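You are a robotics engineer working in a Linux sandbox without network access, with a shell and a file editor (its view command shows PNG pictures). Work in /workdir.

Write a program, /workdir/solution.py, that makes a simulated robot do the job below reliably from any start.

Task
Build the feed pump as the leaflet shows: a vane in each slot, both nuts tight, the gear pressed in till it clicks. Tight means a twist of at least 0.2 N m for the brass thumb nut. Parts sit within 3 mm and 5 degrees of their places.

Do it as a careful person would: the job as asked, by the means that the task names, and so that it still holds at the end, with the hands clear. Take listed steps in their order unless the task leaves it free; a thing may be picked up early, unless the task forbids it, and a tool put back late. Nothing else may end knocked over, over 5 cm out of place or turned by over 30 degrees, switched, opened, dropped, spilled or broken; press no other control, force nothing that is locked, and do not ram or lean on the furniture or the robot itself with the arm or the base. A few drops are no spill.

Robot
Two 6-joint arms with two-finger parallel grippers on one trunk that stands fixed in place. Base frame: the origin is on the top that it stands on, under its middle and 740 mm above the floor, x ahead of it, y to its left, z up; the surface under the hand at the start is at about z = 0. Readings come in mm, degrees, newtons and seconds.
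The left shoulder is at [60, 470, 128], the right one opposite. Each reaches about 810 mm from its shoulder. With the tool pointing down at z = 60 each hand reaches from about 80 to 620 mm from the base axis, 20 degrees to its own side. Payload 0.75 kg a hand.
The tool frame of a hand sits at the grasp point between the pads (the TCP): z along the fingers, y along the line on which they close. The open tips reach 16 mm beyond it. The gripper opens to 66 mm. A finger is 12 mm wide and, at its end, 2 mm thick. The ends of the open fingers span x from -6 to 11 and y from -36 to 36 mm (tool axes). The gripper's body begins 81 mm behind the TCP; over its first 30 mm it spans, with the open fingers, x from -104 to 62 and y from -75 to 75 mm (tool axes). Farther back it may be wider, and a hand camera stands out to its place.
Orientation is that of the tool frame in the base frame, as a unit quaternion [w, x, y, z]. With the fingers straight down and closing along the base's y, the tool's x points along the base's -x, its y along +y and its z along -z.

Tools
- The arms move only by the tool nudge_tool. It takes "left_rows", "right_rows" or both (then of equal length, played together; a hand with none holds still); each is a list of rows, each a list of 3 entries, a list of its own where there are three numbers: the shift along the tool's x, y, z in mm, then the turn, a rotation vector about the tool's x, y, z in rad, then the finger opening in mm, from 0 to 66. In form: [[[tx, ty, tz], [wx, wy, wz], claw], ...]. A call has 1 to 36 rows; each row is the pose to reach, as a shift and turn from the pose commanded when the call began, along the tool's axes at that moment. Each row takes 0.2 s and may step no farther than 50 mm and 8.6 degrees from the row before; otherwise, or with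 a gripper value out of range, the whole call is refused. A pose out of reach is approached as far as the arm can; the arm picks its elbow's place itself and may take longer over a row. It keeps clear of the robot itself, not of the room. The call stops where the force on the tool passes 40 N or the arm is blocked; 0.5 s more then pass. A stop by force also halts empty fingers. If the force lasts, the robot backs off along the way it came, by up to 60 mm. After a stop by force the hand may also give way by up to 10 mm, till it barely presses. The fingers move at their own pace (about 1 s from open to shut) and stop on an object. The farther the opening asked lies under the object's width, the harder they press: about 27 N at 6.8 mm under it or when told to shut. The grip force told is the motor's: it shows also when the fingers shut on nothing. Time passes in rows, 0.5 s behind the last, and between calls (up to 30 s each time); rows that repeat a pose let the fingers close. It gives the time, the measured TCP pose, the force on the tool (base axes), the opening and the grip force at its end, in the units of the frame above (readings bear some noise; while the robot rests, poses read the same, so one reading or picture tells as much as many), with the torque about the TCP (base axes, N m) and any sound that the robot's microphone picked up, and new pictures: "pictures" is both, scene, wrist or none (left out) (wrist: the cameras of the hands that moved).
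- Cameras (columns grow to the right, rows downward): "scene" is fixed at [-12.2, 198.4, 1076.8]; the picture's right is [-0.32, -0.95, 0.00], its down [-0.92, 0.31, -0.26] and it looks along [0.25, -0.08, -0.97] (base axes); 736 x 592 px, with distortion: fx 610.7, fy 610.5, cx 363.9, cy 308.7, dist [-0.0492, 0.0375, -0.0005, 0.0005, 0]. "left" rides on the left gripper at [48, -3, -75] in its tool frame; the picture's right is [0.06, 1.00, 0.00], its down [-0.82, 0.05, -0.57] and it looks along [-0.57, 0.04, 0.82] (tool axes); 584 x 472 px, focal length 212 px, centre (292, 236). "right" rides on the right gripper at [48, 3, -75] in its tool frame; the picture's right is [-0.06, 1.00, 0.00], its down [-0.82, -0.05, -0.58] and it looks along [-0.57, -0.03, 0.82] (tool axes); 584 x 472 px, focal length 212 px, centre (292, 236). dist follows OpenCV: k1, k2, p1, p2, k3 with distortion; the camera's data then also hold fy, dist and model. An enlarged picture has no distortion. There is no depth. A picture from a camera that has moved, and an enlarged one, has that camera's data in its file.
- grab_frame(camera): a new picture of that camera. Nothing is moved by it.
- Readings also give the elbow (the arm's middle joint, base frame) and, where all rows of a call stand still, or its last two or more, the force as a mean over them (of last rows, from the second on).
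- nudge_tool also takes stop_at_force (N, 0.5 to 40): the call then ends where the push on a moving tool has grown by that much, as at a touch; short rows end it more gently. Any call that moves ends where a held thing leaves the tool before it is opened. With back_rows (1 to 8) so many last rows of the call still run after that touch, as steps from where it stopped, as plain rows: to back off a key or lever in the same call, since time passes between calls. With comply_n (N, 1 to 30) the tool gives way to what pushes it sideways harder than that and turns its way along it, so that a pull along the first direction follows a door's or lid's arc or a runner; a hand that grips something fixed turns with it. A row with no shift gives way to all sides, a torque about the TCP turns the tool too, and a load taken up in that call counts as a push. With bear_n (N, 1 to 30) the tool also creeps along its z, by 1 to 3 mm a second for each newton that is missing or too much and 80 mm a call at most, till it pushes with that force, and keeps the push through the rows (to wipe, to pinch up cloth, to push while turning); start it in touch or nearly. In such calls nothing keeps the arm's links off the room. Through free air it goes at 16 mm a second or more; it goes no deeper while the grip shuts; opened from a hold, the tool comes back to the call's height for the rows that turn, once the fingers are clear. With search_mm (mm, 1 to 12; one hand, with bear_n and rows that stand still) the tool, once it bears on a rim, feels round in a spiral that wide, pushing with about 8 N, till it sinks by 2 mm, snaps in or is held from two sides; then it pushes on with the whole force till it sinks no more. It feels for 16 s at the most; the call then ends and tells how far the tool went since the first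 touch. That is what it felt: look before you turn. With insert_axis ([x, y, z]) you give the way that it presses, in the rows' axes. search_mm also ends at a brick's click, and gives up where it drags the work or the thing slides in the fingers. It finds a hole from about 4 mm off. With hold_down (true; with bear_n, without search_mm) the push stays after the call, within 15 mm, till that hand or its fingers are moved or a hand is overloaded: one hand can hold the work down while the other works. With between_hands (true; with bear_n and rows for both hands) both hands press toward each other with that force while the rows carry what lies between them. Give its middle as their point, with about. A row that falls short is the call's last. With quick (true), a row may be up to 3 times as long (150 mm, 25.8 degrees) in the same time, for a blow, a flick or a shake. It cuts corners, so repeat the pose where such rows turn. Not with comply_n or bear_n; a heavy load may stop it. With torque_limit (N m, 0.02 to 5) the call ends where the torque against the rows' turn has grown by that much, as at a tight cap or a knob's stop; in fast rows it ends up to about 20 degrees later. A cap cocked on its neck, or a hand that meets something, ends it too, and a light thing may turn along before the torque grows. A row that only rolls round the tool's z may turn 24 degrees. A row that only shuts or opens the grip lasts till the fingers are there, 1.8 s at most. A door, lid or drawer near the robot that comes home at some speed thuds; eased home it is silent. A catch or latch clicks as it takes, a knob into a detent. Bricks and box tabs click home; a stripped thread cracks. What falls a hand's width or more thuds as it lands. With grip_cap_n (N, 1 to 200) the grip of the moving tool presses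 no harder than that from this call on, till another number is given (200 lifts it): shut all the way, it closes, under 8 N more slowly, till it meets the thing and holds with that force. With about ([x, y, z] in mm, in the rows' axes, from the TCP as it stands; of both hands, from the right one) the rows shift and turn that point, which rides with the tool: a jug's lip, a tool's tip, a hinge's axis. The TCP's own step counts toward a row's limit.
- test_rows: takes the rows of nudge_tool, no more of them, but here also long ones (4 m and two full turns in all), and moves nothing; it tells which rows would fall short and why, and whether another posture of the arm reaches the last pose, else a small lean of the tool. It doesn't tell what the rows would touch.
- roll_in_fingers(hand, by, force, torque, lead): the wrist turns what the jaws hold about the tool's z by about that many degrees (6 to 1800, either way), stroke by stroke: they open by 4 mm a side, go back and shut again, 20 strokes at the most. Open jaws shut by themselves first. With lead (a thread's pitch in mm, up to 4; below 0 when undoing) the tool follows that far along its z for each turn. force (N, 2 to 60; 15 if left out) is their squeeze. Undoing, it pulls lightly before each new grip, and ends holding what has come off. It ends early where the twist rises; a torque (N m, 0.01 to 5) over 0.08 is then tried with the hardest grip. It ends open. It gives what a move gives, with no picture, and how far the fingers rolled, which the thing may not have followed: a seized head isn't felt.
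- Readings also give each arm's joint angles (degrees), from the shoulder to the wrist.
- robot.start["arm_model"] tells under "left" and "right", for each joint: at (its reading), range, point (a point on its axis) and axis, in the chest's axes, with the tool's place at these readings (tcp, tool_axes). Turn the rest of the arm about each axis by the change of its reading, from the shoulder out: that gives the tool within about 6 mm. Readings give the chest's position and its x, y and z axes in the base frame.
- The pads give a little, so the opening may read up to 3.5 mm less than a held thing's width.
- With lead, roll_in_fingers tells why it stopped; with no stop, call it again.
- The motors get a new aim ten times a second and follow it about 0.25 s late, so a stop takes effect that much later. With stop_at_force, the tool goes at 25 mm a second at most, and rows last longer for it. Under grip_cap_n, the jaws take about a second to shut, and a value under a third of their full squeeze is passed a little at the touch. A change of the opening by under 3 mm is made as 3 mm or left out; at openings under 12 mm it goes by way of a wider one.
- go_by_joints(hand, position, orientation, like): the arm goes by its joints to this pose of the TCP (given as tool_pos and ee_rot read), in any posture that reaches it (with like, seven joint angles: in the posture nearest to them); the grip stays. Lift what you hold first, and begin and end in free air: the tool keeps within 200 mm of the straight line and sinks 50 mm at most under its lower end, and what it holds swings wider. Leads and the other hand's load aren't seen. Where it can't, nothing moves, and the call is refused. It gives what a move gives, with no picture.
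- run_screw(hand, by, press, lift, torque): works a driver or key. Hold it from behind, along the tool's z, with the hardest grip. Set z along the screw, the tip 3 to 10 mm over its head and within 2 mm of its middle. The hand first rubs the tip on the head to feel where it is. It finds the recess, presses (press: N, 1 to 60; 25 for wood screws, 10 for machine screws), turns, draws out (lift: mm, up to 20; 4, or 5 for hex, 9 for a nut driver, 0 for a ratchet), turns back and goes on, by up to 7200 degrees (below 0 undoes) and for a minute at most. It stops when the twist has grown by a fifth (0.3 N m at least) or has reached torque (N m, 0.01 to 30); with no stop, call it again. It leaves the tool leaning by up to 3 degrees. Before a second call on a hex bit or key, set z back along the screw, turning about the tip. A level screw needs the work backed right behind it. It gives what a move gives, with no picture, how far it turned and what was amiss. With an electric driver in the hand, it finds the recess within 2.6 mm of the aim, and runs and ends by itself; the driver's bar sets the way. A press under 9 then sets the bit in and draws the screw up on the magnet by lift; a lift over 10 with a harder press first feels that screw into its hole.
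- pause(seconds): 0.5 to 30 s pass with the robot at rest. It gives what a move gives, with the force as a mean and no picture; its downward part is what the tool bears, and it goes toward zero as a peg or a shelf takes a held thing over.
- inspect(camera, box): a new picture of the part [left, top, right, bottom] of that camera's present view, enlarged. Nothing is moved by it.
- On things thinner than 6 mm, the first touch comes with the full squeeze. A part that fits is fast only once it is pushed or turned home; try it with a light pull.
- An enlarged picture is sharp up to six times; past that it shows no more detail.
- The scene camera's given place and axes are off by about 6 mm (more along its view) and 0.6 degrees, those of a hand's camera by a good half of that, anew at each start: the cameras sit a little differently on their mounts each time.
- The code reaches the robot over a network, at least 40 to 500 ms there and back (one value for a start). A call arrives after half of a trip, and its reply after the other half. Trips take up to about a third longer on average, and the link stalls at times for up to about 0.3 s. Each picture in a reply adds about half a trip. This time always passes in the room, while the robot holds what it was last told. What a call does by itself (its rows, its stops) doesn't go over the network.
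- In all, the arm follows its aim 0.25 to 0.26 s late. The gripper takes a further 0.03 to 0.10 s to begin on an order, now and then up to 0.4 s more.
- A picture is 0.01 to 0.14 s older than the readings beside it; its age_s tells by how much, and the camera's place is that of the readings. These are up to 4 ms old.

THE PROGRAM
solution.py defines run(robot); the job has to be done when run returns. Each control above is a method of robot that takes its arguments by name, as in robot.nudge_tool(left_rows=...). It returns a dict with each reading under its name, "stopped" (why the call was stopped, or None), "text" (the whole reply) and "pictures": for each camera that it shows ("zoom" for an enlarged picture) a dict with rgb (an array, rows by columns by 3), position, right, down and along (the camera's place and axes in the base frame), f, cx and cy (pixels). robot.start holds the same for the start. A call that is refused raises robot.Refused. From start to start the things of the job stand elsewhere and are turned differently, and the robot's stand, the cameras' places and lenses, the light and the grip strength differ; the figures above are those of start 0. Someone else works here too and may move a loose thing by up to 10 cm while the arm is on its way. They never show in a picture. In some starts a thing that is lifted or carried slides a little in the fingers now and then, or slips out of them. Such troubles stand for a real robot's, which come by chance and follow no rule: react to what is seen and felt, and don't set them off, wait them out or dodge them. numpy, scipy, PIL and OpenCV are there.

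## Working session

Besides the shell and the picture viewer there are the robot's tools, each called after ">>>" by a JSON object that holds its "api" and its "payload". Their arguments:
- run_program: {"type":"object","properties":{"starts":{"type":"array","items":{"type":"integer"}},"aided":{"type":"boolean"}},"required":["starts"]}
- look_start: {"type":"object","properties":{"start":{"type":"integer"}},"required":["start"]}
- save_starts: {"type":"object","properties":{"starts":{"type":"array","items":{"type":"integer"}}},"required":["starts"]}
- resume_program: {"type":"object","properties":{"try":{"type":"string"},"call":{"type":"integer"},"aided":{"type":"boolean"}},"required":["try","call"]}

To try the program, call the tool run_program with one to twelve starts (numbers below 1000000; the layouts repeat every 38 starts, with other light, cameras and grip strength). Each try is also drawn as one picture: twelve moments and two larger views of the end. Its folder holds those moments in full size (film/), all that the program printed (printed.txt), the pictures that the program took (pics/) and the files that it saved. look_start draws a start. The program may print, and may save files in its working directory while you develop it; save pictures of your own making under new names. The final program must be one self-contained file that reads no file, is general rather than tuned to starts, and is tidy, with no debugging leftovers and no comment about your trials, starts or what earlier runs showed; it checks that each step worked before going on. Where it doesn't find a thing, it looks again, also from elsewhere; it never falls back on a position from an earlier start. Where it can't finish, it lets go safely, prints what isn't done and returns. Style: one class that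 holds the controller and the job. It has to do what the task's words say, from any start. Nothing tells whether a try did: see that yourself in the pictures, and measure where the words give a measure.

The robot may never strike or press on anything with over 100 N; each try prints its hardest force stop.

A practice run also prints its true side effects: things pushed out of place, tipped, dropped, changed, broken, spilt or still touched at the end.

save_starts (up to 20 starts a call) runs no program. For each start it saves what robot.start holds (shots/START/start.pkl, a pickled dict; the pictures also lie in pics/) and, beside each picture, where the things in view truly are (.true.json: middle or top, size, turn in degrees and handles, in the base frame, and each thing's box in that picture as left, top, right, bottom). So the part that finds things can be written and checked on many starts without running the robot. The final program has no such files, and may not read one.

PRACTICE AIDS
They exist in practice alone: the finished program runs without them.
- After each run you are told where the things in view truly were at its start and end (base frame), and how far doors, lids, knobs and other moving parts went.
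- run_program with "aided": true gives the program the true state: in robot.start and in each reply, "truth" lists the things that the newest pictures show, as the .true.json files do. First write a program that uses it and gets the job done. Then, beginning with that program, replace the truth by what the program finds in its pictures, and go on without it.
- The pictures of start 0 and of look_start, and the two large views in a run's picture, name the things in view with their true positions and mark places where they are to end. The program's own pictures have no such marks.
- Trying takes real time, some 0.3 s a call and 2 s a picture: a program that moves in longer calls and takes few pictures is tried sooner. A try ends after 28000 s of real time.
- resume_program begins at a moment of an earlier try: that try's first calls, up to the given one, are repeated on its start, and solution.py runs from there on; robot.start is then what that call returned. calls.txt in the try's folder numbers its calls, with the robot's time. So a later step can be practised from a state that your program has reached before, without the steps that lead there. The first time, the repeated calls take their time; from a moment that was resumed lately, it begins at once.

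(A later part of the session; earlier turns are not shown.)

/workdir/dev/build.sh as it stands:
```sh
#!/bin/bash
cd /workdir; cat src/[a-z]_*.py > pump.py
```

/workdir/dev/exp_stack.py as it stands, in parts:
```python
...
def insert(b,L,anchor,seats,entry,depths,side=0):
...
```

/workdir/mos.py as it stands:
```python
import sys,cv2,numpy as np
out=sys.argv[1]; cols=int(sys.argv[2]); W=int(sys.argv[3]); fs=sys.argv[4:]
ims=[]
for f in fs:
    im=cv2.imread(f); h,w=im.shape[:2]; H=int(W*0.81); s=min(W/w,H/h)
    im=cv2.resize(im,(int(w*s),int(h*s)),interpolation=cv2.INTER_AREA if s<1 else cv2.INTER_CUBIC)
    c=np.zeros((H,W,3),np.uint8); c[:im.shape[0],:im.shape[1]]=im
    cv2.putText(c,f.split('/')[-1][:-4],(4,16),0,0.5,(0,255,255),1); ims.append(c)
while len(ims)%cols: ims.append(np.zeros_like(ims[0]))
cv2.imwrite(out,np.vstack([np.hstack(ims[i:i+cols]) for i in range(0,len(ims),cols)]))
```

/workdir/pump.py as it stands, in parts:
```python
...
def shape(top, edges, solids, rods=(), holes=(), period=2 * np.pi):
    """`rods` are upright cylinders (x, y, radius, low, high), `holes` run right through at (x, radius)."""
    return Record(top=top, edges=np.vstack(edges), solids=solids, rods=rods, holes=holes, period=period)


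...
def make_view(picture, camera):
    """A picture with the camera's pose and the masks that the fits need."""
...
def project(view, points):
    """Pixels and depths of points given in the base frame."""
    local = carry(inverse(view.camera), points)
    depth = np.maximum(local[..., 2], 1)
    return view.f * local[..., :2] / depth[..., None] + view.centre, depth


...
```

>>> {"api": "run_program", "payload": {"starts": [40], "aided": true}}

```text
start 40: the program ran to its end; ended at 54 s after 30 calls; force stops 0; side effects: none; picture: runs/025_start40/film.png
truly, at the start (base frame, mm): feed pump block middle [254.0, 116.0, 41.0], turned -92.0 degrees; bronze wear plate middle [351.0, 233.0, 15.0], turned -86.0 degrees; pump liner middle [282.0, -58.0, 10.0], turned -81.0 degrees; pump rotor middle [192.0, -15.0, 20.0], turned -53.0 degrees; pump vane middle [75.0, -221.0, 10.0], turned -29.0 degrees; pump vane middle [138.0, -181.0, 10.0], turned -154.0 degrees; pump vane middle [127.0, -90.0, 10.0], turned -173.0 degrees; pump vane middle [279.0, -221.0, 3.0], turned 77.0 degrees; pump cover middle [125.0, 189.0, 5.0], turned -83.0 degrees; brass thumb nut middle [196.0, -98.0, 8.0], turned 173.0 degrees; brass thumb nut middle [384.0, -167.0, 8.0], turned -16.0 degrees; drive gear middle [256.0, -369.0, 21.0], turned 164.0 degrees; shaft rack middle [320.0, -200.0, 13.0], turned -90.0 degrees; vane rack middle [254.0, -204.0, 6.0], turned -93.0 degrees; leaflet middle [544.0, 77.0, 133.0], turned -98.0 degrees; plate rest middle [351.0, 233.0, 6.0], turned -86.0 degrees
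truly, at the end (base frame, mm): feed pump block middle [254.0, 116.0, 41.0], turned -92.0 degrees; bronze wear plate middle [351.0, 233.0, 15.0], turned -86.0 degrees; pump liner middle [282.0, -58.0, 10.0], turned -81.0 degrees; pump rotor middle [192.0, -15.0, 20.0], turned -53.0 degrees; pump vane middle [75.0, -221.0, 10.0], turned -29.0 degrees; pump vane middle [138.0, -181.0, 10.0], turned -154.0 degrees; pump vane middle [127.0, -90.0, 10.0], turned -173.0 degrees; pump vane middle [279.0, -221.0, 3.0], turned 77.0 degrees; pump cover middle [125.0, 189.0, 5.0], turned -83.0 degrees; brass thumb nut middle [196.0, -98.0, 8.0], turned 173.0 degrees; brass thumb nut middle [384.0, -167.0, 8.0], turned -16.0 degrees; drive gear middle [256.0, -369.0, 21.0], turned 164.0 degrees; shaft rack middle [320.0, -200.0, 13.0], turned -90.0 degrees; vane rack middle [254.0, -204.0, 6.0], turned -93.0 degrees; leaflet middle [544.0, 77.0, 133.0], turned -98.0 degrees
```

```bash
cd /workdir; cat runs/025*/log.txt; python mos.py pics/m.png 4 390 runs/025*/s_*.jpg
```

```text
[1 t0] mount left True #1 score 0.92 seen 1.00 [ 0.07  0.16 -3.35  0.03  0.27 -0.38]
[2 t0] mount right True #2 score 0.92 seen 1.00 [ 2.92  2.79 -2.25  0.21 -0.03  0.09]
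[7 t12] True [ 0.67 -0.21  0.41  0.21 -0.11 -0.02]
[9 t15] True [-0.52  1.88 -0.39 -0.26  0.06  0.05]
[11 t19] True [ 0.58  0.19 -1.19  0.37 -0.03  0.2 ]
[13 t22] True [-0.58 -1.4  -0.38  0.13  0.13 -0.22]
[15 t26] True [-1.13  1.07  0.5  -0.06 -0.27 -0.07]
[17 t29] True [ 0.64 -0.83  0.02  0.07  0.25 -0.12]
[19 t33] True [ 0.01 -0.67  1.09 -0.08 -0.21 -0.11]
[22 t39] True [-1.26 -0.74 -1.38 -0.01  0.22 -0.13]
[24 t43] True [ 0.98  0.02 -1.59 -0.32 -0.01  0.02]
[26 t46] True [-1.    0.2   0.7  -0.14  0.23 -0.08]
[28 t50] True [-2.91 -0.39  2.42  0.28 -0.48  0.18]
[30 t53] True [ 0.91  1.33 -0.81  0.04  0.15  0.07]
```

View /workdir/pics/m.png

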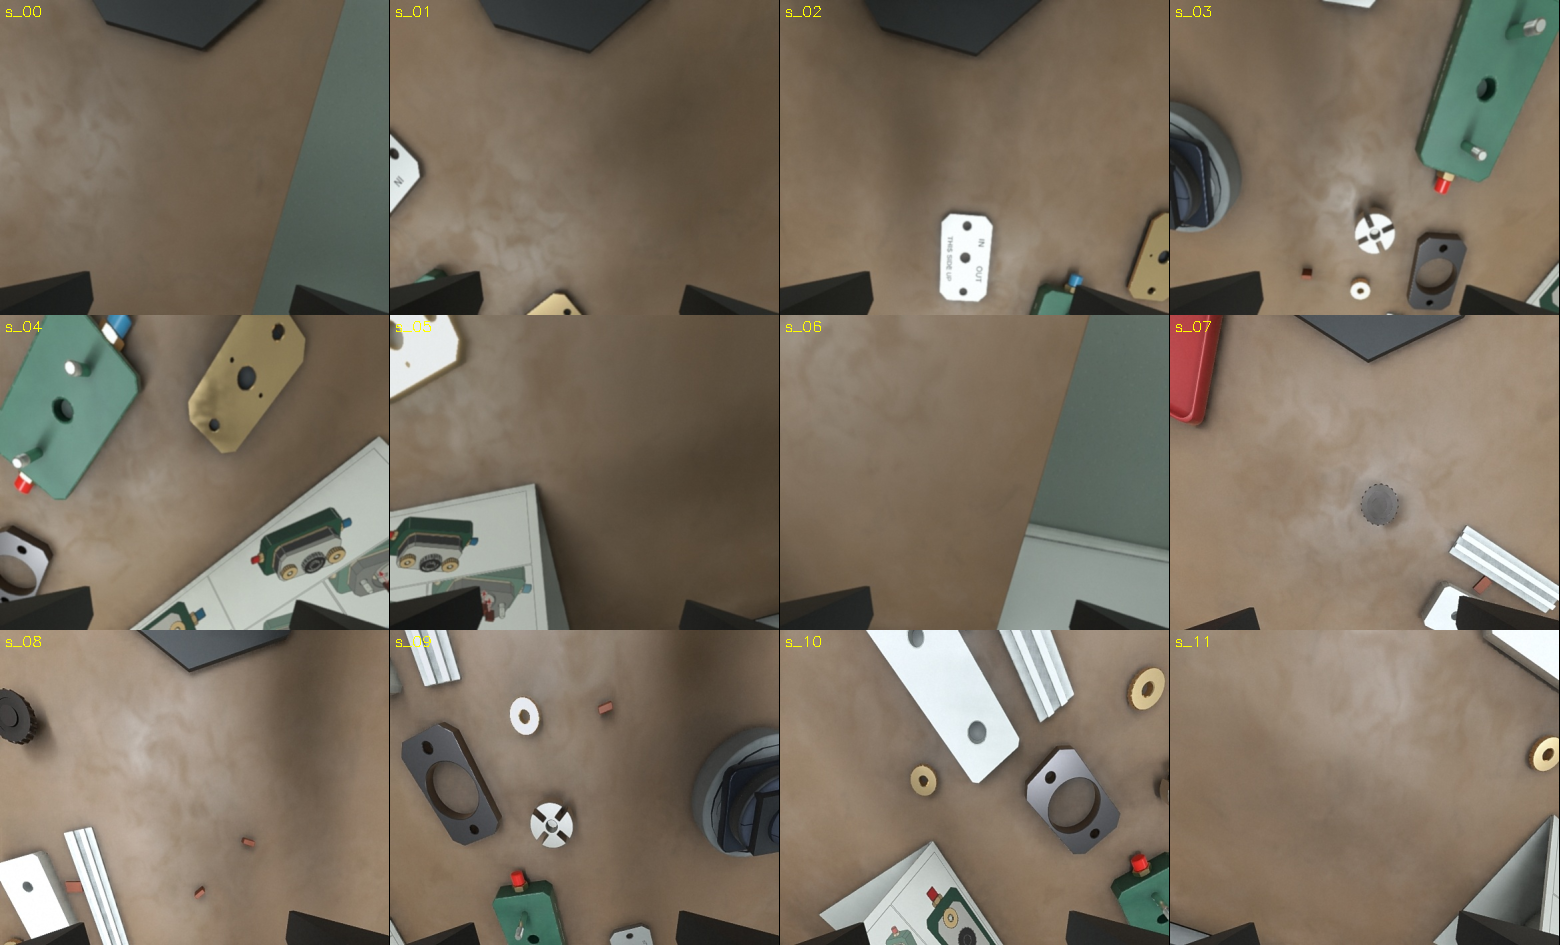

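>>> {"api": "run_program", "payload": {"starts": [43,46,48,71,59,41,44,52,56,63,66], "aided": true}}

```text
start 43: the program ran to its end; ended at 48 s after 30 calls; force stops 0; side effects: none; picture: runs/026_start43/film.png
truly, at the start (base frame, mm): feed pump block middle [300.0, 171.0, 41.0], turned -92.0 degrees; bronze wear plate middle [411.0, 383.0, 15.0], turned -110.0 degrees; pump liner middle [121.0, 266.0, 10.0], turned 131.0 degrees; pump rotor middle [407.0, 179.0, 20.0], turned -34.0 degrees; pump vane middle [339.0, -192.0, 10.0], turned -140.0 degrees; pump vane middle [299.0, -105.0, 3.0], turned 80.0 degrees; pump vane middle [446.0, 127.0, 10.0], turned 58.0 degrees; pump vane middle [231.0, 99.0, 10.0], turned -102.0 degrees; pump cover middle [84.0, 155.0, 5.0], turned -164.0 degrees; brass thumb nut middle [79.0, 37.0, 8.0], turned 142.0 degrees; brass thumb nut middle [197.0, 45.0, 8.0], turned -130.0 degrees; drive gear middle [187.0, 147.0, 21.0], turned 77.0 degrees; scrap tray middle [275.0, -465.0, 13.0], turned -90.0 degrees; leaflet middle [569.0, -650.0, 133.0], turned -90.0 degrees; plate rest middle [411.0, 383.0, 6.0], turned -110.0 degrees; leaflet middle [605.0, 91.0, 133.0], turned -92.0 degrees
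truly, at the end (base frame, mm): feed pump block middle [300.0, 171.0, 41.0], turned -92.0 degrees; bronze wear plate middle [411.0, 383.0, 15.0], turned -110.0 degrees; pump liner middle [121.0, 266.0, 10.0], turned 131.0 degrees; pump rotor middle [407.0, 179.0, 20.0], turned -34.0 degrees; pump vane middle [339.0, -192.0, 10.0], turned -140.0 degrees; pump vane middle [299.0, -105.0, 3.0], turned 80.0 degrees; pump vane middle [446.0, 127.0, 10.0], turned 58.0 degrees; pump vane middle [231.0, 99.0, 10.0], turned -102.0 degrees; pump cover middle [84.0, 155.0, 5.0], turned -164.0 degrees; brass thumb nut middle [79.0, 37.0, 8.0], turned 142.0 degrees; brass thumb nut middle [197.0, 45.0, 8.0], turned -130.0 degrees; drive gear middle [187.0, 147.0, 21.0], turned 77.0 degrees; scrap tray middle [275.0, -465.0, 13.0], turned -90.0 degrees; plate rest middle [411.0, 383.0, 6.0], turned -110.0 degrees; shaft rack middle [370.0, -50.0, 13.0], turned -90.0 degrees; leaflet middle [569.0, -650.0, 133.0], turned -90.0 degrees

start 46: the program ran to its end; ended at 50 s after 30 calls; force stops 0; side effects: none; picture: runs/026_start46/film.png
truly, at the start (base frame, mm): feed pump block middle [317.0, -42.0, 41.0], turned -91.0 degrees; bronze wear plate middle [425.0, 56.0, 15.0], turned -89.0 degrees; pump liner middle [282.0, 161.0, 10.0], turned 118.0 degrees; pump rotor middle [176.0, 17.0, 20.0], turned 180.0 degrees; pump vane middle [244.0, -42.0, 10.0], turned 143.0 degrees; pump vane middle [191.0, -58.0, 10.0], turned -146.0 degrees; pump vane middle [220.0, -192.0, 10.0], turned 18.0 degrees; pump cover middle [122.0, 214.0, 5.0], turned -154.0 degrees; brass thumb nut middle [119.0, 74.0, 8.0], turned -148.0 degrees; brass thumb nut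 middle [383.0, -152.0, 8.0], turned -89.0 degrees; drive gear middle [320.0, -380.0, 21.0], turned 23.0 degrees; shaft rack middle [370.0, -250.0, 13.0], turned -90.0 degrees; vane rack middle [290.0, -250.0, 6.0], turned -90.0 degrees; plate rest middle [425.0, 56.0, 6.0], turned -89.0 degrees; leaflet middle [614.0, -121.0, 133.0], turned -97.0 degrees
truly, at the end (base frame, mm): feed pump block middle [317.0, -42.0, 41.0], turned -91.0 degrees; bronze wear plate middle [425.0, 56.0, 15.0], turned -89.0 degrees; pump liner middle [282.0, 161.0, 10.0], turned 118.0 degrees; pump rotor middle [176.0, 17.0, 20.0], turned 180.0 degrees; pump vane middle [244.0, -42.0, 10.0], turned 143.0 degrees; pump vane middle [191.0, -58.0, 10.0], turned -146.0 degrees; pump vane middle [220.0, -192.0, 10.0], turned 18.0 degrees; pump cover middle [122.0, 214.0, 5.0], turned -154.0 degrees; brass thumb nut middle [119.0, 74.0, 8.0], turned -148.0 degrees; brass thumb nut middle [383.0, -152.0, 8.0], turned -89.0 degrees; drive gear middle [320.0, -380.0, 21.0], turned 23.0 degrees; shaft rack middle [370.0, -250.0, 13.0], turned -90.0 degrees; leaflet middle [614.0, -121.0, 133.0], turned -97.0 degrees; vane rack middle [290.0, -250.0, 6.0], turned -90.0 degrees

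start 48: the program ran to its end; ended at 58 s after 30 calls; force stops 0; side effects: none; picture: runs/026_start48/film.png
truly, at the start (base frame, mm): feed pump block middle [287.0, -30.0, 41.0], turned 106.0 degrees; bronze wear plate middle [402.0, 172.0, 15.0], turned -91.0 degrees; pump liner middle [295.0, 170.0, 10.0], turned -67.0 degrees; pump rotor middle [126.0, -33.0, 20.0], turned 148.0 degrees; pump vane middle [422.0, -230.0, 10.0], turned 6.0 degrees; pump vane middle [399.0, -57.0, 10.0], turned 156.0 degrees; pump vane middle [206.0, -134.0, 10.0], turned 146.0 degrees; pump vane middle [164.0, -270.0, 10.0], turned -82.0 degrees; pump cover middle [67.0, 182.0, 5.0], turned -26.0 degrees; brass thumb nut middle [203.0, 115.0, 8.0], turned -18.0 degrees; brass thumb nut middle [281.0, -415.0, 8.0], turned -19.0 degrees; drive gear middle [417.0, 52.0, 21.0], turned 69.0 degrees; shaft rack middle [370.0, -250.0, 13.0], turned -90.0 degrees; vane rack middle [290.0, -250.0, 6.0], turned -90.0 degrees; plate rest middle [402.0, 172.0, 6.0], turned -91.0 degrees; leaflet middle [603.0, -48.0, 133.0], turned -103.0 degrees
truly, at the end (base frame, mm): feed pump block middle [287.0, -30.0, 41.0], turned 106.0 degrees; bronze wear plate middle [402.0, 172.0, 15.0], turned -91.0 degrees; pump liner middle [295.0, 170.0, 10.0], turned -67.0 degrees; pump rotor middle [126.0, -33.0, 20.0], turned 148.0 degrees; pump vane middle [422.0, -230.0, 10.0], turned 6.0 degrees; pump vane middle [399.0, -57.0, 10.0], turned 156.0 degrees; pump vane middle [206.0, -134.0, 10.0], turned 146.0 degrees; pump vane middle [164.0, -270.0, 10.0], turned -82.0 degrees; pump cover middle [67.0, 182.0, 5.0], turned -26.0 degrees; brass thumb nut middle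 [203.0, 115.0, 8.0], turned -18.0 degrees; brass thumb nut middle [281.0, -415.0, 8.0], turned -19.0 degrees; drive gear middle [417.0, 52.0, 21.0], turned 69.0 degrees; shaft rack middle [370.0, -250.0, 13.0], turned -90.0 degrees; vane rack middle [290.0, -250.0, 6.0], turned -90.0 degrees; leaflet middle [603.0, -48.0, 133.0], turned -103.0 degrees

start 71: the program ran to its end; ended at 52 s after 30 calls; force stops 0; side effects: none; picture: runs/026_start71/film.png
truly, at the start (base frame, mm): feed pump block middle [264.0, -28.0, 41.0], turned 177.0 degrees; bronze wear plate middle [313.0, 231.0, 15.0], turned -80.0 degrees; pump liner middle [108.0, 283.0, 10.0], turned 161.0 degrees; pump rotor middle [175.0, -143.0, 20.0], turned 18.0 degrees; pump vane middle [165.0, 37.0, 10.0], turned 44.0 degrees; pump vane middle [131.0, -262.0, 10.0], turned 152.0 degrees; pump vane middle [161.0, -287.0, 10.0], turned 2.0 degrees; pump vane middle [281.0, -101.0, 10.0], turned 52.0 degrees; pump cover middle [159.0, 161.0, 5.0], turned -111.0 degrees; brass thumb nut middle [305.0, 49.0, 8.0], turned -94.0 degrees; brass thumb nut middle [282.0, -336.0, 8.0], turned 105.0 degrees; drive gear middle [249.0, 121.0, 21.0], turned -119.0 degrees; leaflet middle [543.0, -25.0, 133.0], turned -95.0 degrees; shaft rack middle [320.0, -200.0, 13.0], turned -90.0 degrees; plate rest middle [313.0, 231.0, 6.0], turned -80.0 degrees; vane rack middle [240.0, -200.0, 6.0], turned -90.0 degrees
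truly, at the end (base frame, mm): feed pump block middle [264.0, -28.0, 41.0], turned 177.0 degrees; bronze wear plate middle [313.0, 231.0, 15.0], turned -80.0 degrees; pump liner middle [108.0, 283.0, 10.0], turned 161.0 degrees; pump rotor middle [175.0, -143.0, 20.0], turned 18.0 degrees; pump vane middle [165.0, 37.0, 10.0], turned 44.0 degrees; pump vane middle [131.0, -262.0, 10.0], turned 152.0 degrees; pump vane middle [161.0, -287.0, 10.0], turned 2.0 degrees; pump vane middle [281.0, -101.0, 10.0], turned 52.0 degrees; pump cover middle [159.0, 161.0, 5.0], turned -111.0 degrees; brass thumb nut middle [305.0, 49.0, 8.0], turned -94.0 degrees; brass thumb nut middle [282.0, -336.0, 8.0], turned 105.0 degrees; drive gear middle [249.0, 121.0, 21.0], turned -119.0 degrees; shaft rack middle [320.0, -200.0, 13.0], turned -90.0 degrees; leaflet middle [543.0, -25.0, 133.0], turned -95.0 degrees; vane rack middle [240.0, -200.0, 6.0], turned -90.0 degrees

start 59: the program ran to its end; ended at 52 s after 30 calls; force stops 0; side effects: none; picture: runs/026_start59/film.png
truly, at the start (base frame, mm): feed pump block middle [248.0, 341.0, 41.0], turned 52.0 degrees; bronze wear plate middle [429.0, 390.0, 15.0], turned -122.0 degrees; pump liner middle [401.0, 252.0, 10.0], turned -58.0 degrees; pump rotor middle [159.0, -10.0, 20.0], turned 69.0 degrees; pump vane middle [98.0, 355.0, 10.0], turned -162.0 degrees; pump vane middle [358.0, -84.0, 10.0], turned -79.0 degrees; pump vane middle [331.0, -114.0, 10.0], turned 75.0 degrees; pump vane middle [460.0, 122.0, 10.0], turned -31.0 degrees; pump cover middle [314.0, 536.0, 5.0], turned 150.0 degrees; brass thumb nut middle [119.0, 146.0, 8.0], turned 74.0 degrees; brass thumb nut middle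 [41.0, 153.0, 8.0], turned -67.0 degrees; drive gear middle [225.0, -44.0, 21.0], turned -142.0 degrees; sooty nozzle middle [275.0, -550.0, 121.0], turned -90.0 degrees; leaflet middle [569.0, -550.0, 133.0], turned -90.0 degrees; scrap tray middle [275.0, -365.0, 13.0], turned -90.0 degrees; new nozzle middle [275.0, -700.0, 27.0], turned -90.0 degrees
truly, at the end (base frame, mm): feed pump block middle [248.0, 341.0, 41.0], turned 52.0 degrees; bronze wear plate middle [429.0, 390.0, 15.0], turned -122.0 degrees; pump liner middle [401.0, 252.0, 10.0], turned -58.0 degrees; pump rotor middle [159.0, -10.0, 20.0], turned 69.0 degrees; pump vane middle [98.0, 355.0, 10.0], turned -162.0 degrees; pump vane middle [358.0, -84.0, 10.0], turned -79.0 degrees; pump vane middle [331.0, -114.0, 10.0], turned 75.0 degrees; pump vane middle [460.0, 122.0, 10.0], turned -31.0 degrees; pump cover middle [314.0, 536.0, 5.0], turned 150.0 degrees; brass thumb nut middle [119.0, 146.0, 8.0], turned 74.0 degrees; brass thumb nut middle [41.0, 153.0, 8.0], turned -67.0 degrees; drive gear middle [225.0, -44.0, 21.0], turned -142.0 degrees; leaflet middle [569.0, -550.0, 133.0], turned -90.0 degrees; scrap tray middle [275.0, -365.0, 13.0], turned -90.0 degrees; plate rest middle [429.0, 390.0, 6.0], turned -122.0 degrees

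start 41: the program ran to its end; ended at 58 s after 30 calls; force stops 0; side effects: none; picture: runs/026_start41/film.png
truly, at the start (base frame, mm): feed pump block middle [250.0, 150.0, 41.0], turned -90.0 degrees; bronze wear plate middle [290.0, 357.0, 15.0], turned -81.0 degrees; pump liner middle [356.0, 125.0, 10.0], turned 28.0 degrees; pump rotor middle [164.0, 111.0, 20.0], turned -139.0 degrees; pump vane middle [137.0, 49.0, 10.0], turned 5.0 degrees; pump vane middle [110.0, 22.0, 10.0], turned 79.0 degrees; pump vane middle [347.0, 306.0, 10.0], turned 31.0 degrees; pump vane middle [102.0, -124.0, 10.0], turned 134.0 degrees; pump cover middle [163.0, 351.0, 5.0], turned 118.0 degrees; brass thumb nut middle [165.0, 240.0, 8.0], turned -41.0 degrees; brass thumb nut middle [417.0, -98.0, 8.0], turned 34.0 degrees; drive gear middle [70.0, 86.0, 21.0], turned 17.0 degrees; leaflet middle [519.0, -650.0, 133.0], turned -90.0 degrees; scrap tray middle [225.0, -465.0, 13.0], turned -90.0 degrees; plate rest middle [290.0, 357.0, 6.0], turned -81.0 degrees; leaflet middle [560.0, 203.0, 133.0], turned -86.0 degrees
truly, at the end (base frame, mm): feed pump block middle [250.0, 150.0, 41.0], turned -90.0 degrees; bronze wear plate middle [290.0, 357.0, 15.0], turned -81.0 degrees; pump liner middle [356.0, 125.0, 10.0], turned 28.0 degrees; pump rotor middle [164.0, 111.0, 20.0], turned -139.0 degrees; pump vane middle [137.0, 49.0, 10.0], turned 5.0 degrees; pump vane middle [110.0, 22.0, 10.0], turned 79.0 degrees; pump vane middle [347.0, 306.0, 10.0], turned 31.0 degrees; pump vane middle [102.0, -124.0, 10.0], turned 134.0 degrees; pump cover middle [163.0, 351.0, 5.0], turned 118.0 degrees; brass thumb nut middle [165.0, 240.0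, 8.0], turned -41.0 degrees; brass thumb nut middle [417.0, -98.0, 8.0], turned 34.0 degrees; drive gear middle [70.0, 86.0, 21.0], turned 17.0 degrees; plate rest middle [290.0, 357.0, 6.0], turned -81.0 degrees; shaft rack middle [320.0, -50.0, 13.0], turned -90.0 degrees; scrap tray middle [225.0, -465.0, 13.0], turned -90.0 degrees; leaflet middle [519.0, -650.0, 133.0], turned -90.0 degrees

start 44: the program ran to its end; ended at 60 s after 30 calls; force stops 0; side effects: none; picture: runs/026_start44/film.png
truly, at the start (base frame, mm): feed pump block middle [295.0, 111.0, 41.0], turned 180.0 degrees; bronze wear plate middle [454.0, 214.0, 15.0], turned -99.0 degrees; pump liner middle [79.0, 106.0, 10.0], turned 78.0 degrees; pump rotor middle [268.0, -325.0, 20.0], turned 71.0 degrees; pump vane middle [420.0, 52.0, 10.0], turned -75.0 degrees; pump vane middle [285.0, 23.0, 10.0], turned 19.0 degrees; pump vane middle [47.0, -131.0, 10.0], turned -98.0 degrees; pump vane middle [161.0, -81.0, 10.0], turned 98.0 degrees; pump cover middle [244.0, 243.0, 5.0], turned -93.0 degrees; brass thumb nut middle [326.0, -2.0, 8.0], turned -144.0 degrees; brass thumb nut middle [119.0, -60.0, 8.0], turned 123.0 degrees; drive gear middle [469.0, 104.0, 21.0], turned 169.0 degrees; shaft rack middle [370.0, -150.0, 13.0], turned -90.0 degrees; vane rack middle [290.0, -150.0, 6.0], turned -90.0 degrees; plate rest middle [454.0, 214.0, 6.0], turned -99.0 degrees; leaflet middle [624.0, 36.0, 133.0], turned -91.0 degrees
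truly, at the end (base frame, mm): feed pump block middle [295.0, 111.0, 41.0], turned 180.0 degrees; bronze wear plate middle [454.0, 214.0, 15.0], turned -99.0 degrees; pump liner middle [79.0, 106.0, 10.0], turned 78.0 degrees; pump rotor middle [268.0, -325.0, 20.0], turned 71.0 degrees; pump vane middle [420.0, 52.0, 10.0], turned -75.0 degrees; pump vane middle [285.0, 23.0, 10.0], turned 19.0 degrees; pump vane middle [47.0, -131.0, 10.0], turned -98.0 degrees; pump vane middle [161.0, -81.0, 10.0], turned 98.0 degrees; pump cover middle [244.0, 243.0, 5.0], turned -93.0 degrees; brass thumb nut middle [326.0, -2.0, 8.0], turned -144.0 degrees; brass thumb nut middle [119.0, -60.0, 8.0], turned 123.0 degrees; drive gear middle [469.0, 104.0, 21.0], turned 169.0 degrees; shaft rack middle [370.0, -150.0, 13.0], turned -90.0 degrees; vane rack middle [290.0, -150.0, 6.0], turned -90.0 degrees; scrap tray middle [275.0, -565.0, 13.0], turned -90.0 degrees; leaflet middle [624.0, 36.0, 133.0], turned -91.0 degrees

start 52: the program ran to its end; ended at 51 s after 30 calls; force stops 0; side effects: none; picture: runs/026_start52/film.png
truly, at the start (base frame, mm): feed pump block middle [257.0, 171.0, 41.0], turned -20.0 degrees; bronze wear plate middle [414.0, 325.0, 15.0], turned -85.0 degrees; pump liner middle [86.0, 303.0, 10.0], turned 55.0 degrees; pump rotor middle [396.0, 163.0, 20.0], turned 24.0 degrees; pump vane middle [236.0, -184.0, 10.0], turned 139.0 degrees; pump vane middle [319.0, 259.0, 10.0], turned 53.0 degrees; pump vane middle [180.0, 73.0, 10.0], turned 148.0 degrees; pump vane middle [371.0, 49.0, 10.0], turned 108.0 degrees; pump cover middle [241.0, 334.0, 5.0], turned 38.0 degrees; brass thumb nut middle [194.0,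 -111.0, 8.0], turned -154.0 degrees; brass thumb nut middle [125.0, 168.0, 8.0], turned -68.0 degrees; drive gear middle [221.0, 21.0, 21.0], turned 17.0 degrees; vane rack middle [290.0, -50.0, 6.0], turned -90.0 degrees; shaft rack middle [370.0, -50.0, 13.0], turned -90.0 degrees; plate rest middle [414.0, 325.0, 6.0], turned -85.0 degrees; leaflet middle [615.0, 125.0, 133.0], turned -74.0 degrees
truly, at the end (base frame, mm): feed pump block middle [257.0, 171.0, 41.0], turned -20.0 degrees; bronze wear plate middle [414.0, 325.0, 15.0], turned -85.0 degrees; pump liner middle [86.0, 303.0, 10.0], turned 55.0 degrees; pump rotor middle [396.0, 163.0, 20.0], turned 24.0 degrees; pump vane middle [236.0, -184.0, 10.0], turned 139.0 degrees; pump vane middle [319.0, 259.0, 10.0], turned 53.0 degrees; pump vane middle [180.0, 73.0, 10.0], turned 148.0 degrees; pump vane middle [371.0, 49.0, 10.0], turned 108.0 degrees; pump cover middle [241.0, 334.0, 5.0], turned 38.0 degrees; brass thumb nut middle [194.0, -111.0, 8.0], turned -154.0 degrees; brass thumb nut middle [125.0, 168.0, 8.0], turned -68.0 degrees; drive gear middle [221.0, 21.0, 21.0], turned 17.0 degrees; scrap tray middle [275.0, -465.0, 13.0], turned -90.0 degrees; shaft rack middle [370.0, -50.0, 13.0], turned -90.0 degrees; leaflet middle [569.0, -650.0, 133.0], turned -90.0 degrees; vane rack middle [290.0, -50.0, 6.0], turned -90.0 degrees

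start 56: the program ran to its end; ended at 65 s after 30 calls; force stops 0; side effects: none; picture: runs/026_start56/film.png
truly, at the start (base frame, mm): feed pump block middle [271.0, 39.0, 41.0], turned 74.0 degrees; bronze wear plate middle [407.0, 199.0, 15.0], turned -73.0 degrees; pump liner middle [286.0, 263.0, 10.0], turned -33.0 degrees; pump rotor middle [76.0, -163.0, 20.0], turned -123.0 degrees; pump vane middle [247.0, -88.0, 10.0], turned 41.0 degrees; pump vane middle [388.0, 84.0, 10.0], turned 103.0 degrees; pump vane middle [361.0, -3.0, 10.0], turned 104.0 degrees; pump vane middle [483.0, -33.0, 10.0], turned -7.0 degrees; pump cover middle [145.0, 296.0, 5.0], turned 132.0 degrees; brass thumb nut middle [344.0, -321.0, 8.0], turned -51.0 degrees; brass thumb nut middle [397.0, 23.0, 8.0], turned 10.0 degrees; drive gear middle [144.0, -138.0, 21.0], turned -78.0 degrees; vane rack middle [290.0, -150.0, 6.0], turned -90.0 degrees; shaft rack middle [370.0, -150.0, 13.0], turned -90.0 degrees; plate rest middle [407.0, 199.0, 6.0], turned -73.0 degrees; leaflet middle [619.0, 118.0, 133.0], turned -85.0 degrees
truly, at the end (base frame, mm): feed pump block middle [271.0, 39.0, 41.0], turned 74.0 degrees; bronze wear plate middle [407.0, 199.0, 15.0], turned -73.0 degrees; pump liner middle [286.0, 263.0, 10.0], turned -33.0 degrees; pump rotor middle [76.0, -163.0, 20.0], turned -123.0 degrees; pump vane middle [247.0, -88.0, 10.0], turned 41.0 degrees; pump vane middle [388.0, 84.0, 10.0], turned 103.0 degrees; pump vane middle [361.0, -3.0, 10.0], turned 104.0 degrees; pump vane middle [483.0, -33.0, 10.0], turned -7.0 degrees; pump cover middle [145.0, 296.0, 5.0], turned 132.0 degrees; brass thumb nut middle [344.0,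 -321.0, 8.0], turned -51.0 degrees; brass thumb nut middle [397.0, 23.0, 8.0], turned 10.0 degrees; drive gear middle [144.0, -138.0, 21.0], turned -78.0 degrees; shaft rack middle [370.0, -150.0, 13.0], turned -90.0 degrees; vane rack middle [290.0, -150.0, 6.0], turned -90.0 degrees; scrap tray middle [275.0, -565.0, 13.0], turned -90.0 degrees

start 63: the program ran to its end; ended at 50 s after 30 calls; force stops 0; side effects: none; picture: runs/026_start63/film.png
truly, at the start (base frame, mm): feed pump block middle [128.0, 239.0, 41.0], turned 171.0 degrees; bronze wear plate middle [412.0, 187.0, 15.0], turned -96.0 degrees; pump liner middle [231.0, 118.0, 10.0], turned 57.0 degrees; pump rotor middle [247.0, -6.0, 20.0], turned -67.0 degrees; pump vane middle [173.0, -8.0, 10.0], turned 144.0 degrees; pump vane middle [251.0, -184.0, 10.0], turned 120.0 degrees; pump vane middle [318.0, -53.0, 10.0], turned -147.0 degrees; pump vane middle [350.0, -1.0, 10.0], turned -164.0 degrees; pump cover middle [181.0, 351.0, 5.0], turned 26.0 degrees; brass thumb nut middle [354.0, -276.0, 8.0], turned -101.0 degrees; brass thumb nut middle [186.0, -187.0, 8.0], turned -154.0 degrees; drive gear middle [422.0, -40.0, 21.0], turned -94.0 degrees; shaft rack middle [370.0, -150.0, 13.0], turned -90.0 degrees; vane rack middle [290.0, -150.0, 6.0], turned -90.0 degrees; plate rest middle [412.0, 187.0, 6.0], turned -96.0 degrees; leaflet middle [597.0, 135.0, 133.0], turned -86.0 degrees
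truly, at the end (base frame, mm): feed pump block middle [128.0, 239.0, 41.0], turned 171.0 degrees; bronze wear plate middle [412.0, 187.0, 15.0], turned -96.0 degrees; pump liner middle [231.0, 118.0, 10.0], turned 57.0 degrees; pump rotor middle [247.0, -6.0, 20.0], turned -67.0 degrees; pump vane middle [173.0, -8.0, 10.0], turned 144.0 degrees; pump vane middle [251.0, -184.0, 10.0], turned 120.0 degrees; pump vane middle [318.0, -53.0, 10.0], turned -147.0 degrees; pump vane middle [350.0, -1.0, 10.0], turned -164.0 degrees; pump cover middle [181.0, 351.0, 5.0], turned 26.0 degrees; brass thumb nut middle [354.0, -276.0, 8.0], turned -101.0 degrees; brass thumb nut middle [186.0, -187.0, 8.0], turned -154.0 degrees; drive gear middle [422.0, -40.0, 21.0], turned -94.0 degrees; shaft rack middle [370.0, -150.0, 13.0], turned -90.0 degrees; vane rack middle [290.0, -150.0, 6.0], turned -90.0 degrees; scrap tray middle [275.0, -565.0, 13.0], turned -90.0 degrees

start 66: the program ran to its end; ended at 54 s after 30 calls; force stops 0; side effects: none; picture: runs/026_start66/film.png
truly, at the start (base frame, mm): feed pump block middle [352.0, 85.0, 41.0], turned 176.0 degrees; bronze wear plate middle [374.0, 332.0, 15.0], turned -77.0 degrees; pump liner middle [151.0, 187.0, 10.0], turned -153.0 degrees; pump rotor middle [219.0, -107.0, 20.0], turned -55.0 degrees; pump vane middle [449.0, -12.0, 10.0], turned 13.0 degrees; pump vane middle [40.0, -68.0, 10.0], turned 128.0 degrees; pump vane middle [306.0, 20.0, 10.0], turned -118.0 degrees; pump vane middle [229.0, -13.0, 10.0], turned 111.0 degrees; pump cover middle [252.0, 422.0, 5.0], turned 134.0 degrees; brass thumb nut middle [90.0, 1.0, 8.0], turned 16.0 degrees; brass thumb nut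 middle [448.0, -58.0, 8.0], turned 142.0 degrees; drive gear middle [155.0, 101.0, 21.0], turned -103.0 degrees; shaft rack middle [370.0, -100.0, 13.0], turned -90.0 degrees; vane rack middle [290.0, -100.0, 6.0], turned -90.0 degrees; plate rest middle [374.0, 332.0, 6.0], turned -77.0 degrees; leaflet middle [611.0, 12.0, 133.0], turned -95.0 degrees
truly, at the end (base frame, mm): feed pump block middle [352.0, 85.0, 41.0], turned 176.0 degrees; bronze wear plate middle [374.0, 332.0, 15.0], turned -77.0 degrees; pump liner middle [151.0, 187.0, 10.0], turned -153.0 degrees; pump rotor middle [219.0, -107.0, 20.0], turned -55.0 degrees; pump vane middle [449.0, -12.0, 10.0], turned 13.0 degrees; pump vane middle [40.0, -68.0, 10.0], turned 128.0 degrees; pump vane middle [306.0, 20.0, 10.0], turned -118.0 degrees; pump vane middle [229.0, -13.0, 10.0], turned 111.0 degrees; pump cover middle [252.0, 422.0, 5.0], turned 134.0 degrees; brass thumb nut middle [90.0, 1.0, 8.0], turned 16.0 degrees; brass thumb nut middle [448.0, -58.0, 8.0], turned 142.0 degrees; drive gear middle [155.0, 101.0, 21.0], turned -103.0 degrees; shaft rack middle [370.0, -100.0, 13.0], turned -90.0 degrees; vane rack middle [290.0, -100.0, 6.0], turned -90.0 degrees; scrap tray middle [275.0, -515.0, 13.0], turned -90.0 degrees; plate rest middle [374.0, 332.0, 6.0], turned -77.0 degrees
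```

```bash
cd /workdir; cat > dev/sv.py <<'E'
import sys,glob,pickle; sys.path.insert(0,'/workdir')
import pump; from pump import *
np.set_printoptions(suppress=True,linewidth=220,precision=2)
FILES=sorted(glob.glob('/workdir/runs/02[56]_*/survey.pkl'))
def mkview(d):
    rgb=cv2.imdecode(d['png'],1); v=make_view(dict(rgb=rgb,f=d['f'],cx=d['centre'][0]+.5,cy=d['centre'][1]+.5),d['camera'])
    v.free=np.unpackbits(d['free'])[:rgb.shape[0]*rgb.shape[1]].reshape(rgb.shape[:2]); return v
def load(f): return pickle.load(open(f,'rb'))
E
python - <<'E'
import sys; sys.path.insert(0,'dev'); from sv import *
import json
# crops of vanes / nuts using nominal camera, wide margin
tiles=[]
for f in FILES:
    D=load(f); seen=set(); n=0
    for d in D['views']:
        v=mkview(d)
        for t in D['truth']:
            if t['name']=='pump vane' and (tuple(t['centre']),id(d)) not in seen:
                seen.add((tuple(t['centre']),id(d)))
                p=project(v,np.array([t['centre']],float))[0][0]
                if 60<p[0]<524 and 50<p[1]<400 and n<10:
                    n+=1; tiles.append(cv2.getRectSubPix(v.rgb,(120,120),tuple(p)))
    while len(tiles)%10: tiles.append(tiles[0]*0)
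cv2.imwrite('pics/m.png',np.hstack([np.vstack(tiles[i:i+10][:7]) for i in range(0,len(tiles),10)])[...,::-1])
E
```

```text
(no output)
```

View /workdir/pics/m.png

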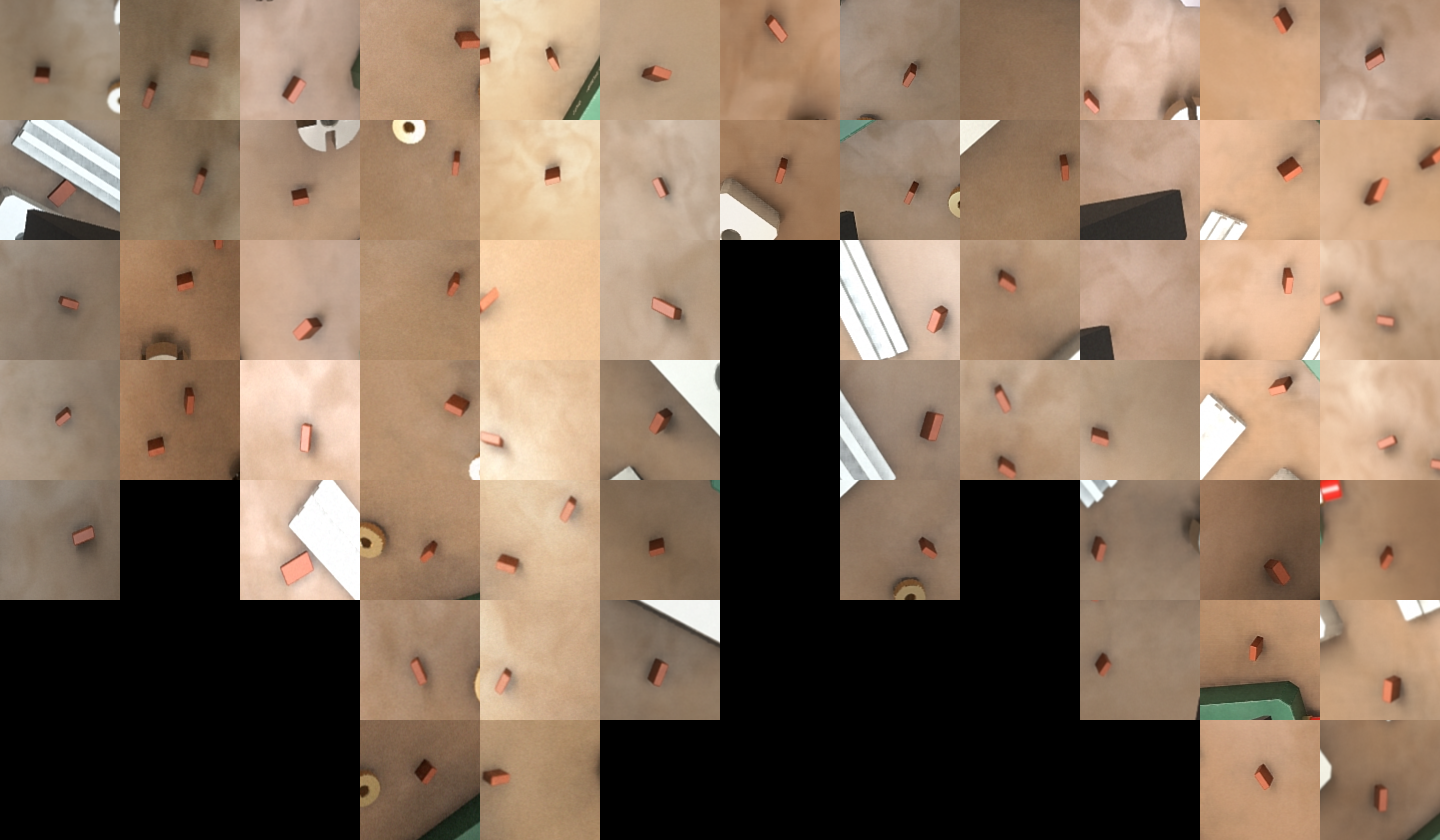

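```bash
cd /workdir; cat >> src/b_vision.py <<'E'
def colours(view):
    """Brightness, red over green and green over blue, all as logarithms."""
    red, green, blue = cv2.split(np.log(cv2.GaussianBlur(view.rgb.astype(np.float32), (0, 0), 1.1) + 6))
    return np.dstack([green, red - green, green - blue])


def read_table(view):
    """Marks where the view shows bare table and gives each pixel's tint against the table's."""
    colour = colours(view)
    gx, gy = (cv2.Sobel(colour, cv2.CV_32F, *order, scale=1 / 8) * (1, 2, 1) for order in ((1, 0), (0, 1)))
    slope = np.sqrt((gx ** 2 + gy ** 2).sum(2))
    smooth = (slope < .016 + 2.2 * np.median(slope)) & (view.free > 0)
    smooth = cv2.morphologyEx(smooth.astype(np.uint8), cv2.MORPH_OPEN, np.ones((4, 4), np.uint8))
    count, labels, sizes, _ = cv2.connectedComponentsWithStats(smooth, connectivity=4)
    patches = [(k, np.median(colour[labels == k], axis=0)) for k in 1 + np.argsort(-sizes[1:, 4]) if sizes[k, 4] > 150]
    brown = [(k, c) for k, c in patches if .03 < c[1] < .5 and -.05 < c[2] < .15 + 1.5 * c[1] and c[0] > 3.8]
    view.bare, view.tint = np.zeros(smooth.shape, bool), np.zeros_like(colour)
    if not brown:
        return
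    seed = (labels == brown[0][0]).astype(np.float32)
    small = cv2.resize(np.dstack([colour * seed[..., None], seed]), None, fx=1 / 8, fy=1 / 8,
                       interpolation=cv2.INTER_AREA)
    small = cv2.GaussianBlur(small, (0, 0), 3) + .02 * cv2.GaussianBlur(small, (0, 0), 12)
    small = small + 1e-4 * np.r_[brown[0][1], 1].astype(np.float32)
    view.tint = colour - cv2.resize(small[..., :3] / small[..., 3:], smooth.shape[::-1])
    like_table = (np.abs(view.tint[..., 1:]).max(2) < .13) & (np.abs(view.tint[..., 0] + .15) < .5)
    chosen = [k for k, _ in brown if like_table[labels == k].mean() > .7]
    view.bare = np.isin(labels, chosen) & like_table


E
bash dev/build.sh; cat > dev/t_mask.py <<'E'
import sys; sys.path.insert(0,'dev'); from sv import *
rng=np.random.default_rng(int(sys.argv[1])); tiles=[]
for f in FILES:
    D=load(f)
    for k in rng.choice([2,3,4,9,10,1,5,8],2,replace=False):
        v=mkview(D['views'][k]); read_table(v); im=v.rgb.copy()
        im[~v.bare]=im[~v.bare]*.6+np.array([0,0,100])
        tiles.append(cv2.resize(im,(292,236),interpolation=cv2.INTER_AREA))
cv2.imwrite('pics/m.png',np.vstack([np.hstack(tiles[i:i+6]) for i in range(0,24,6)])[...,::-1])
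E
python dev/t_mask.py 0
```

```text
(no output)
```

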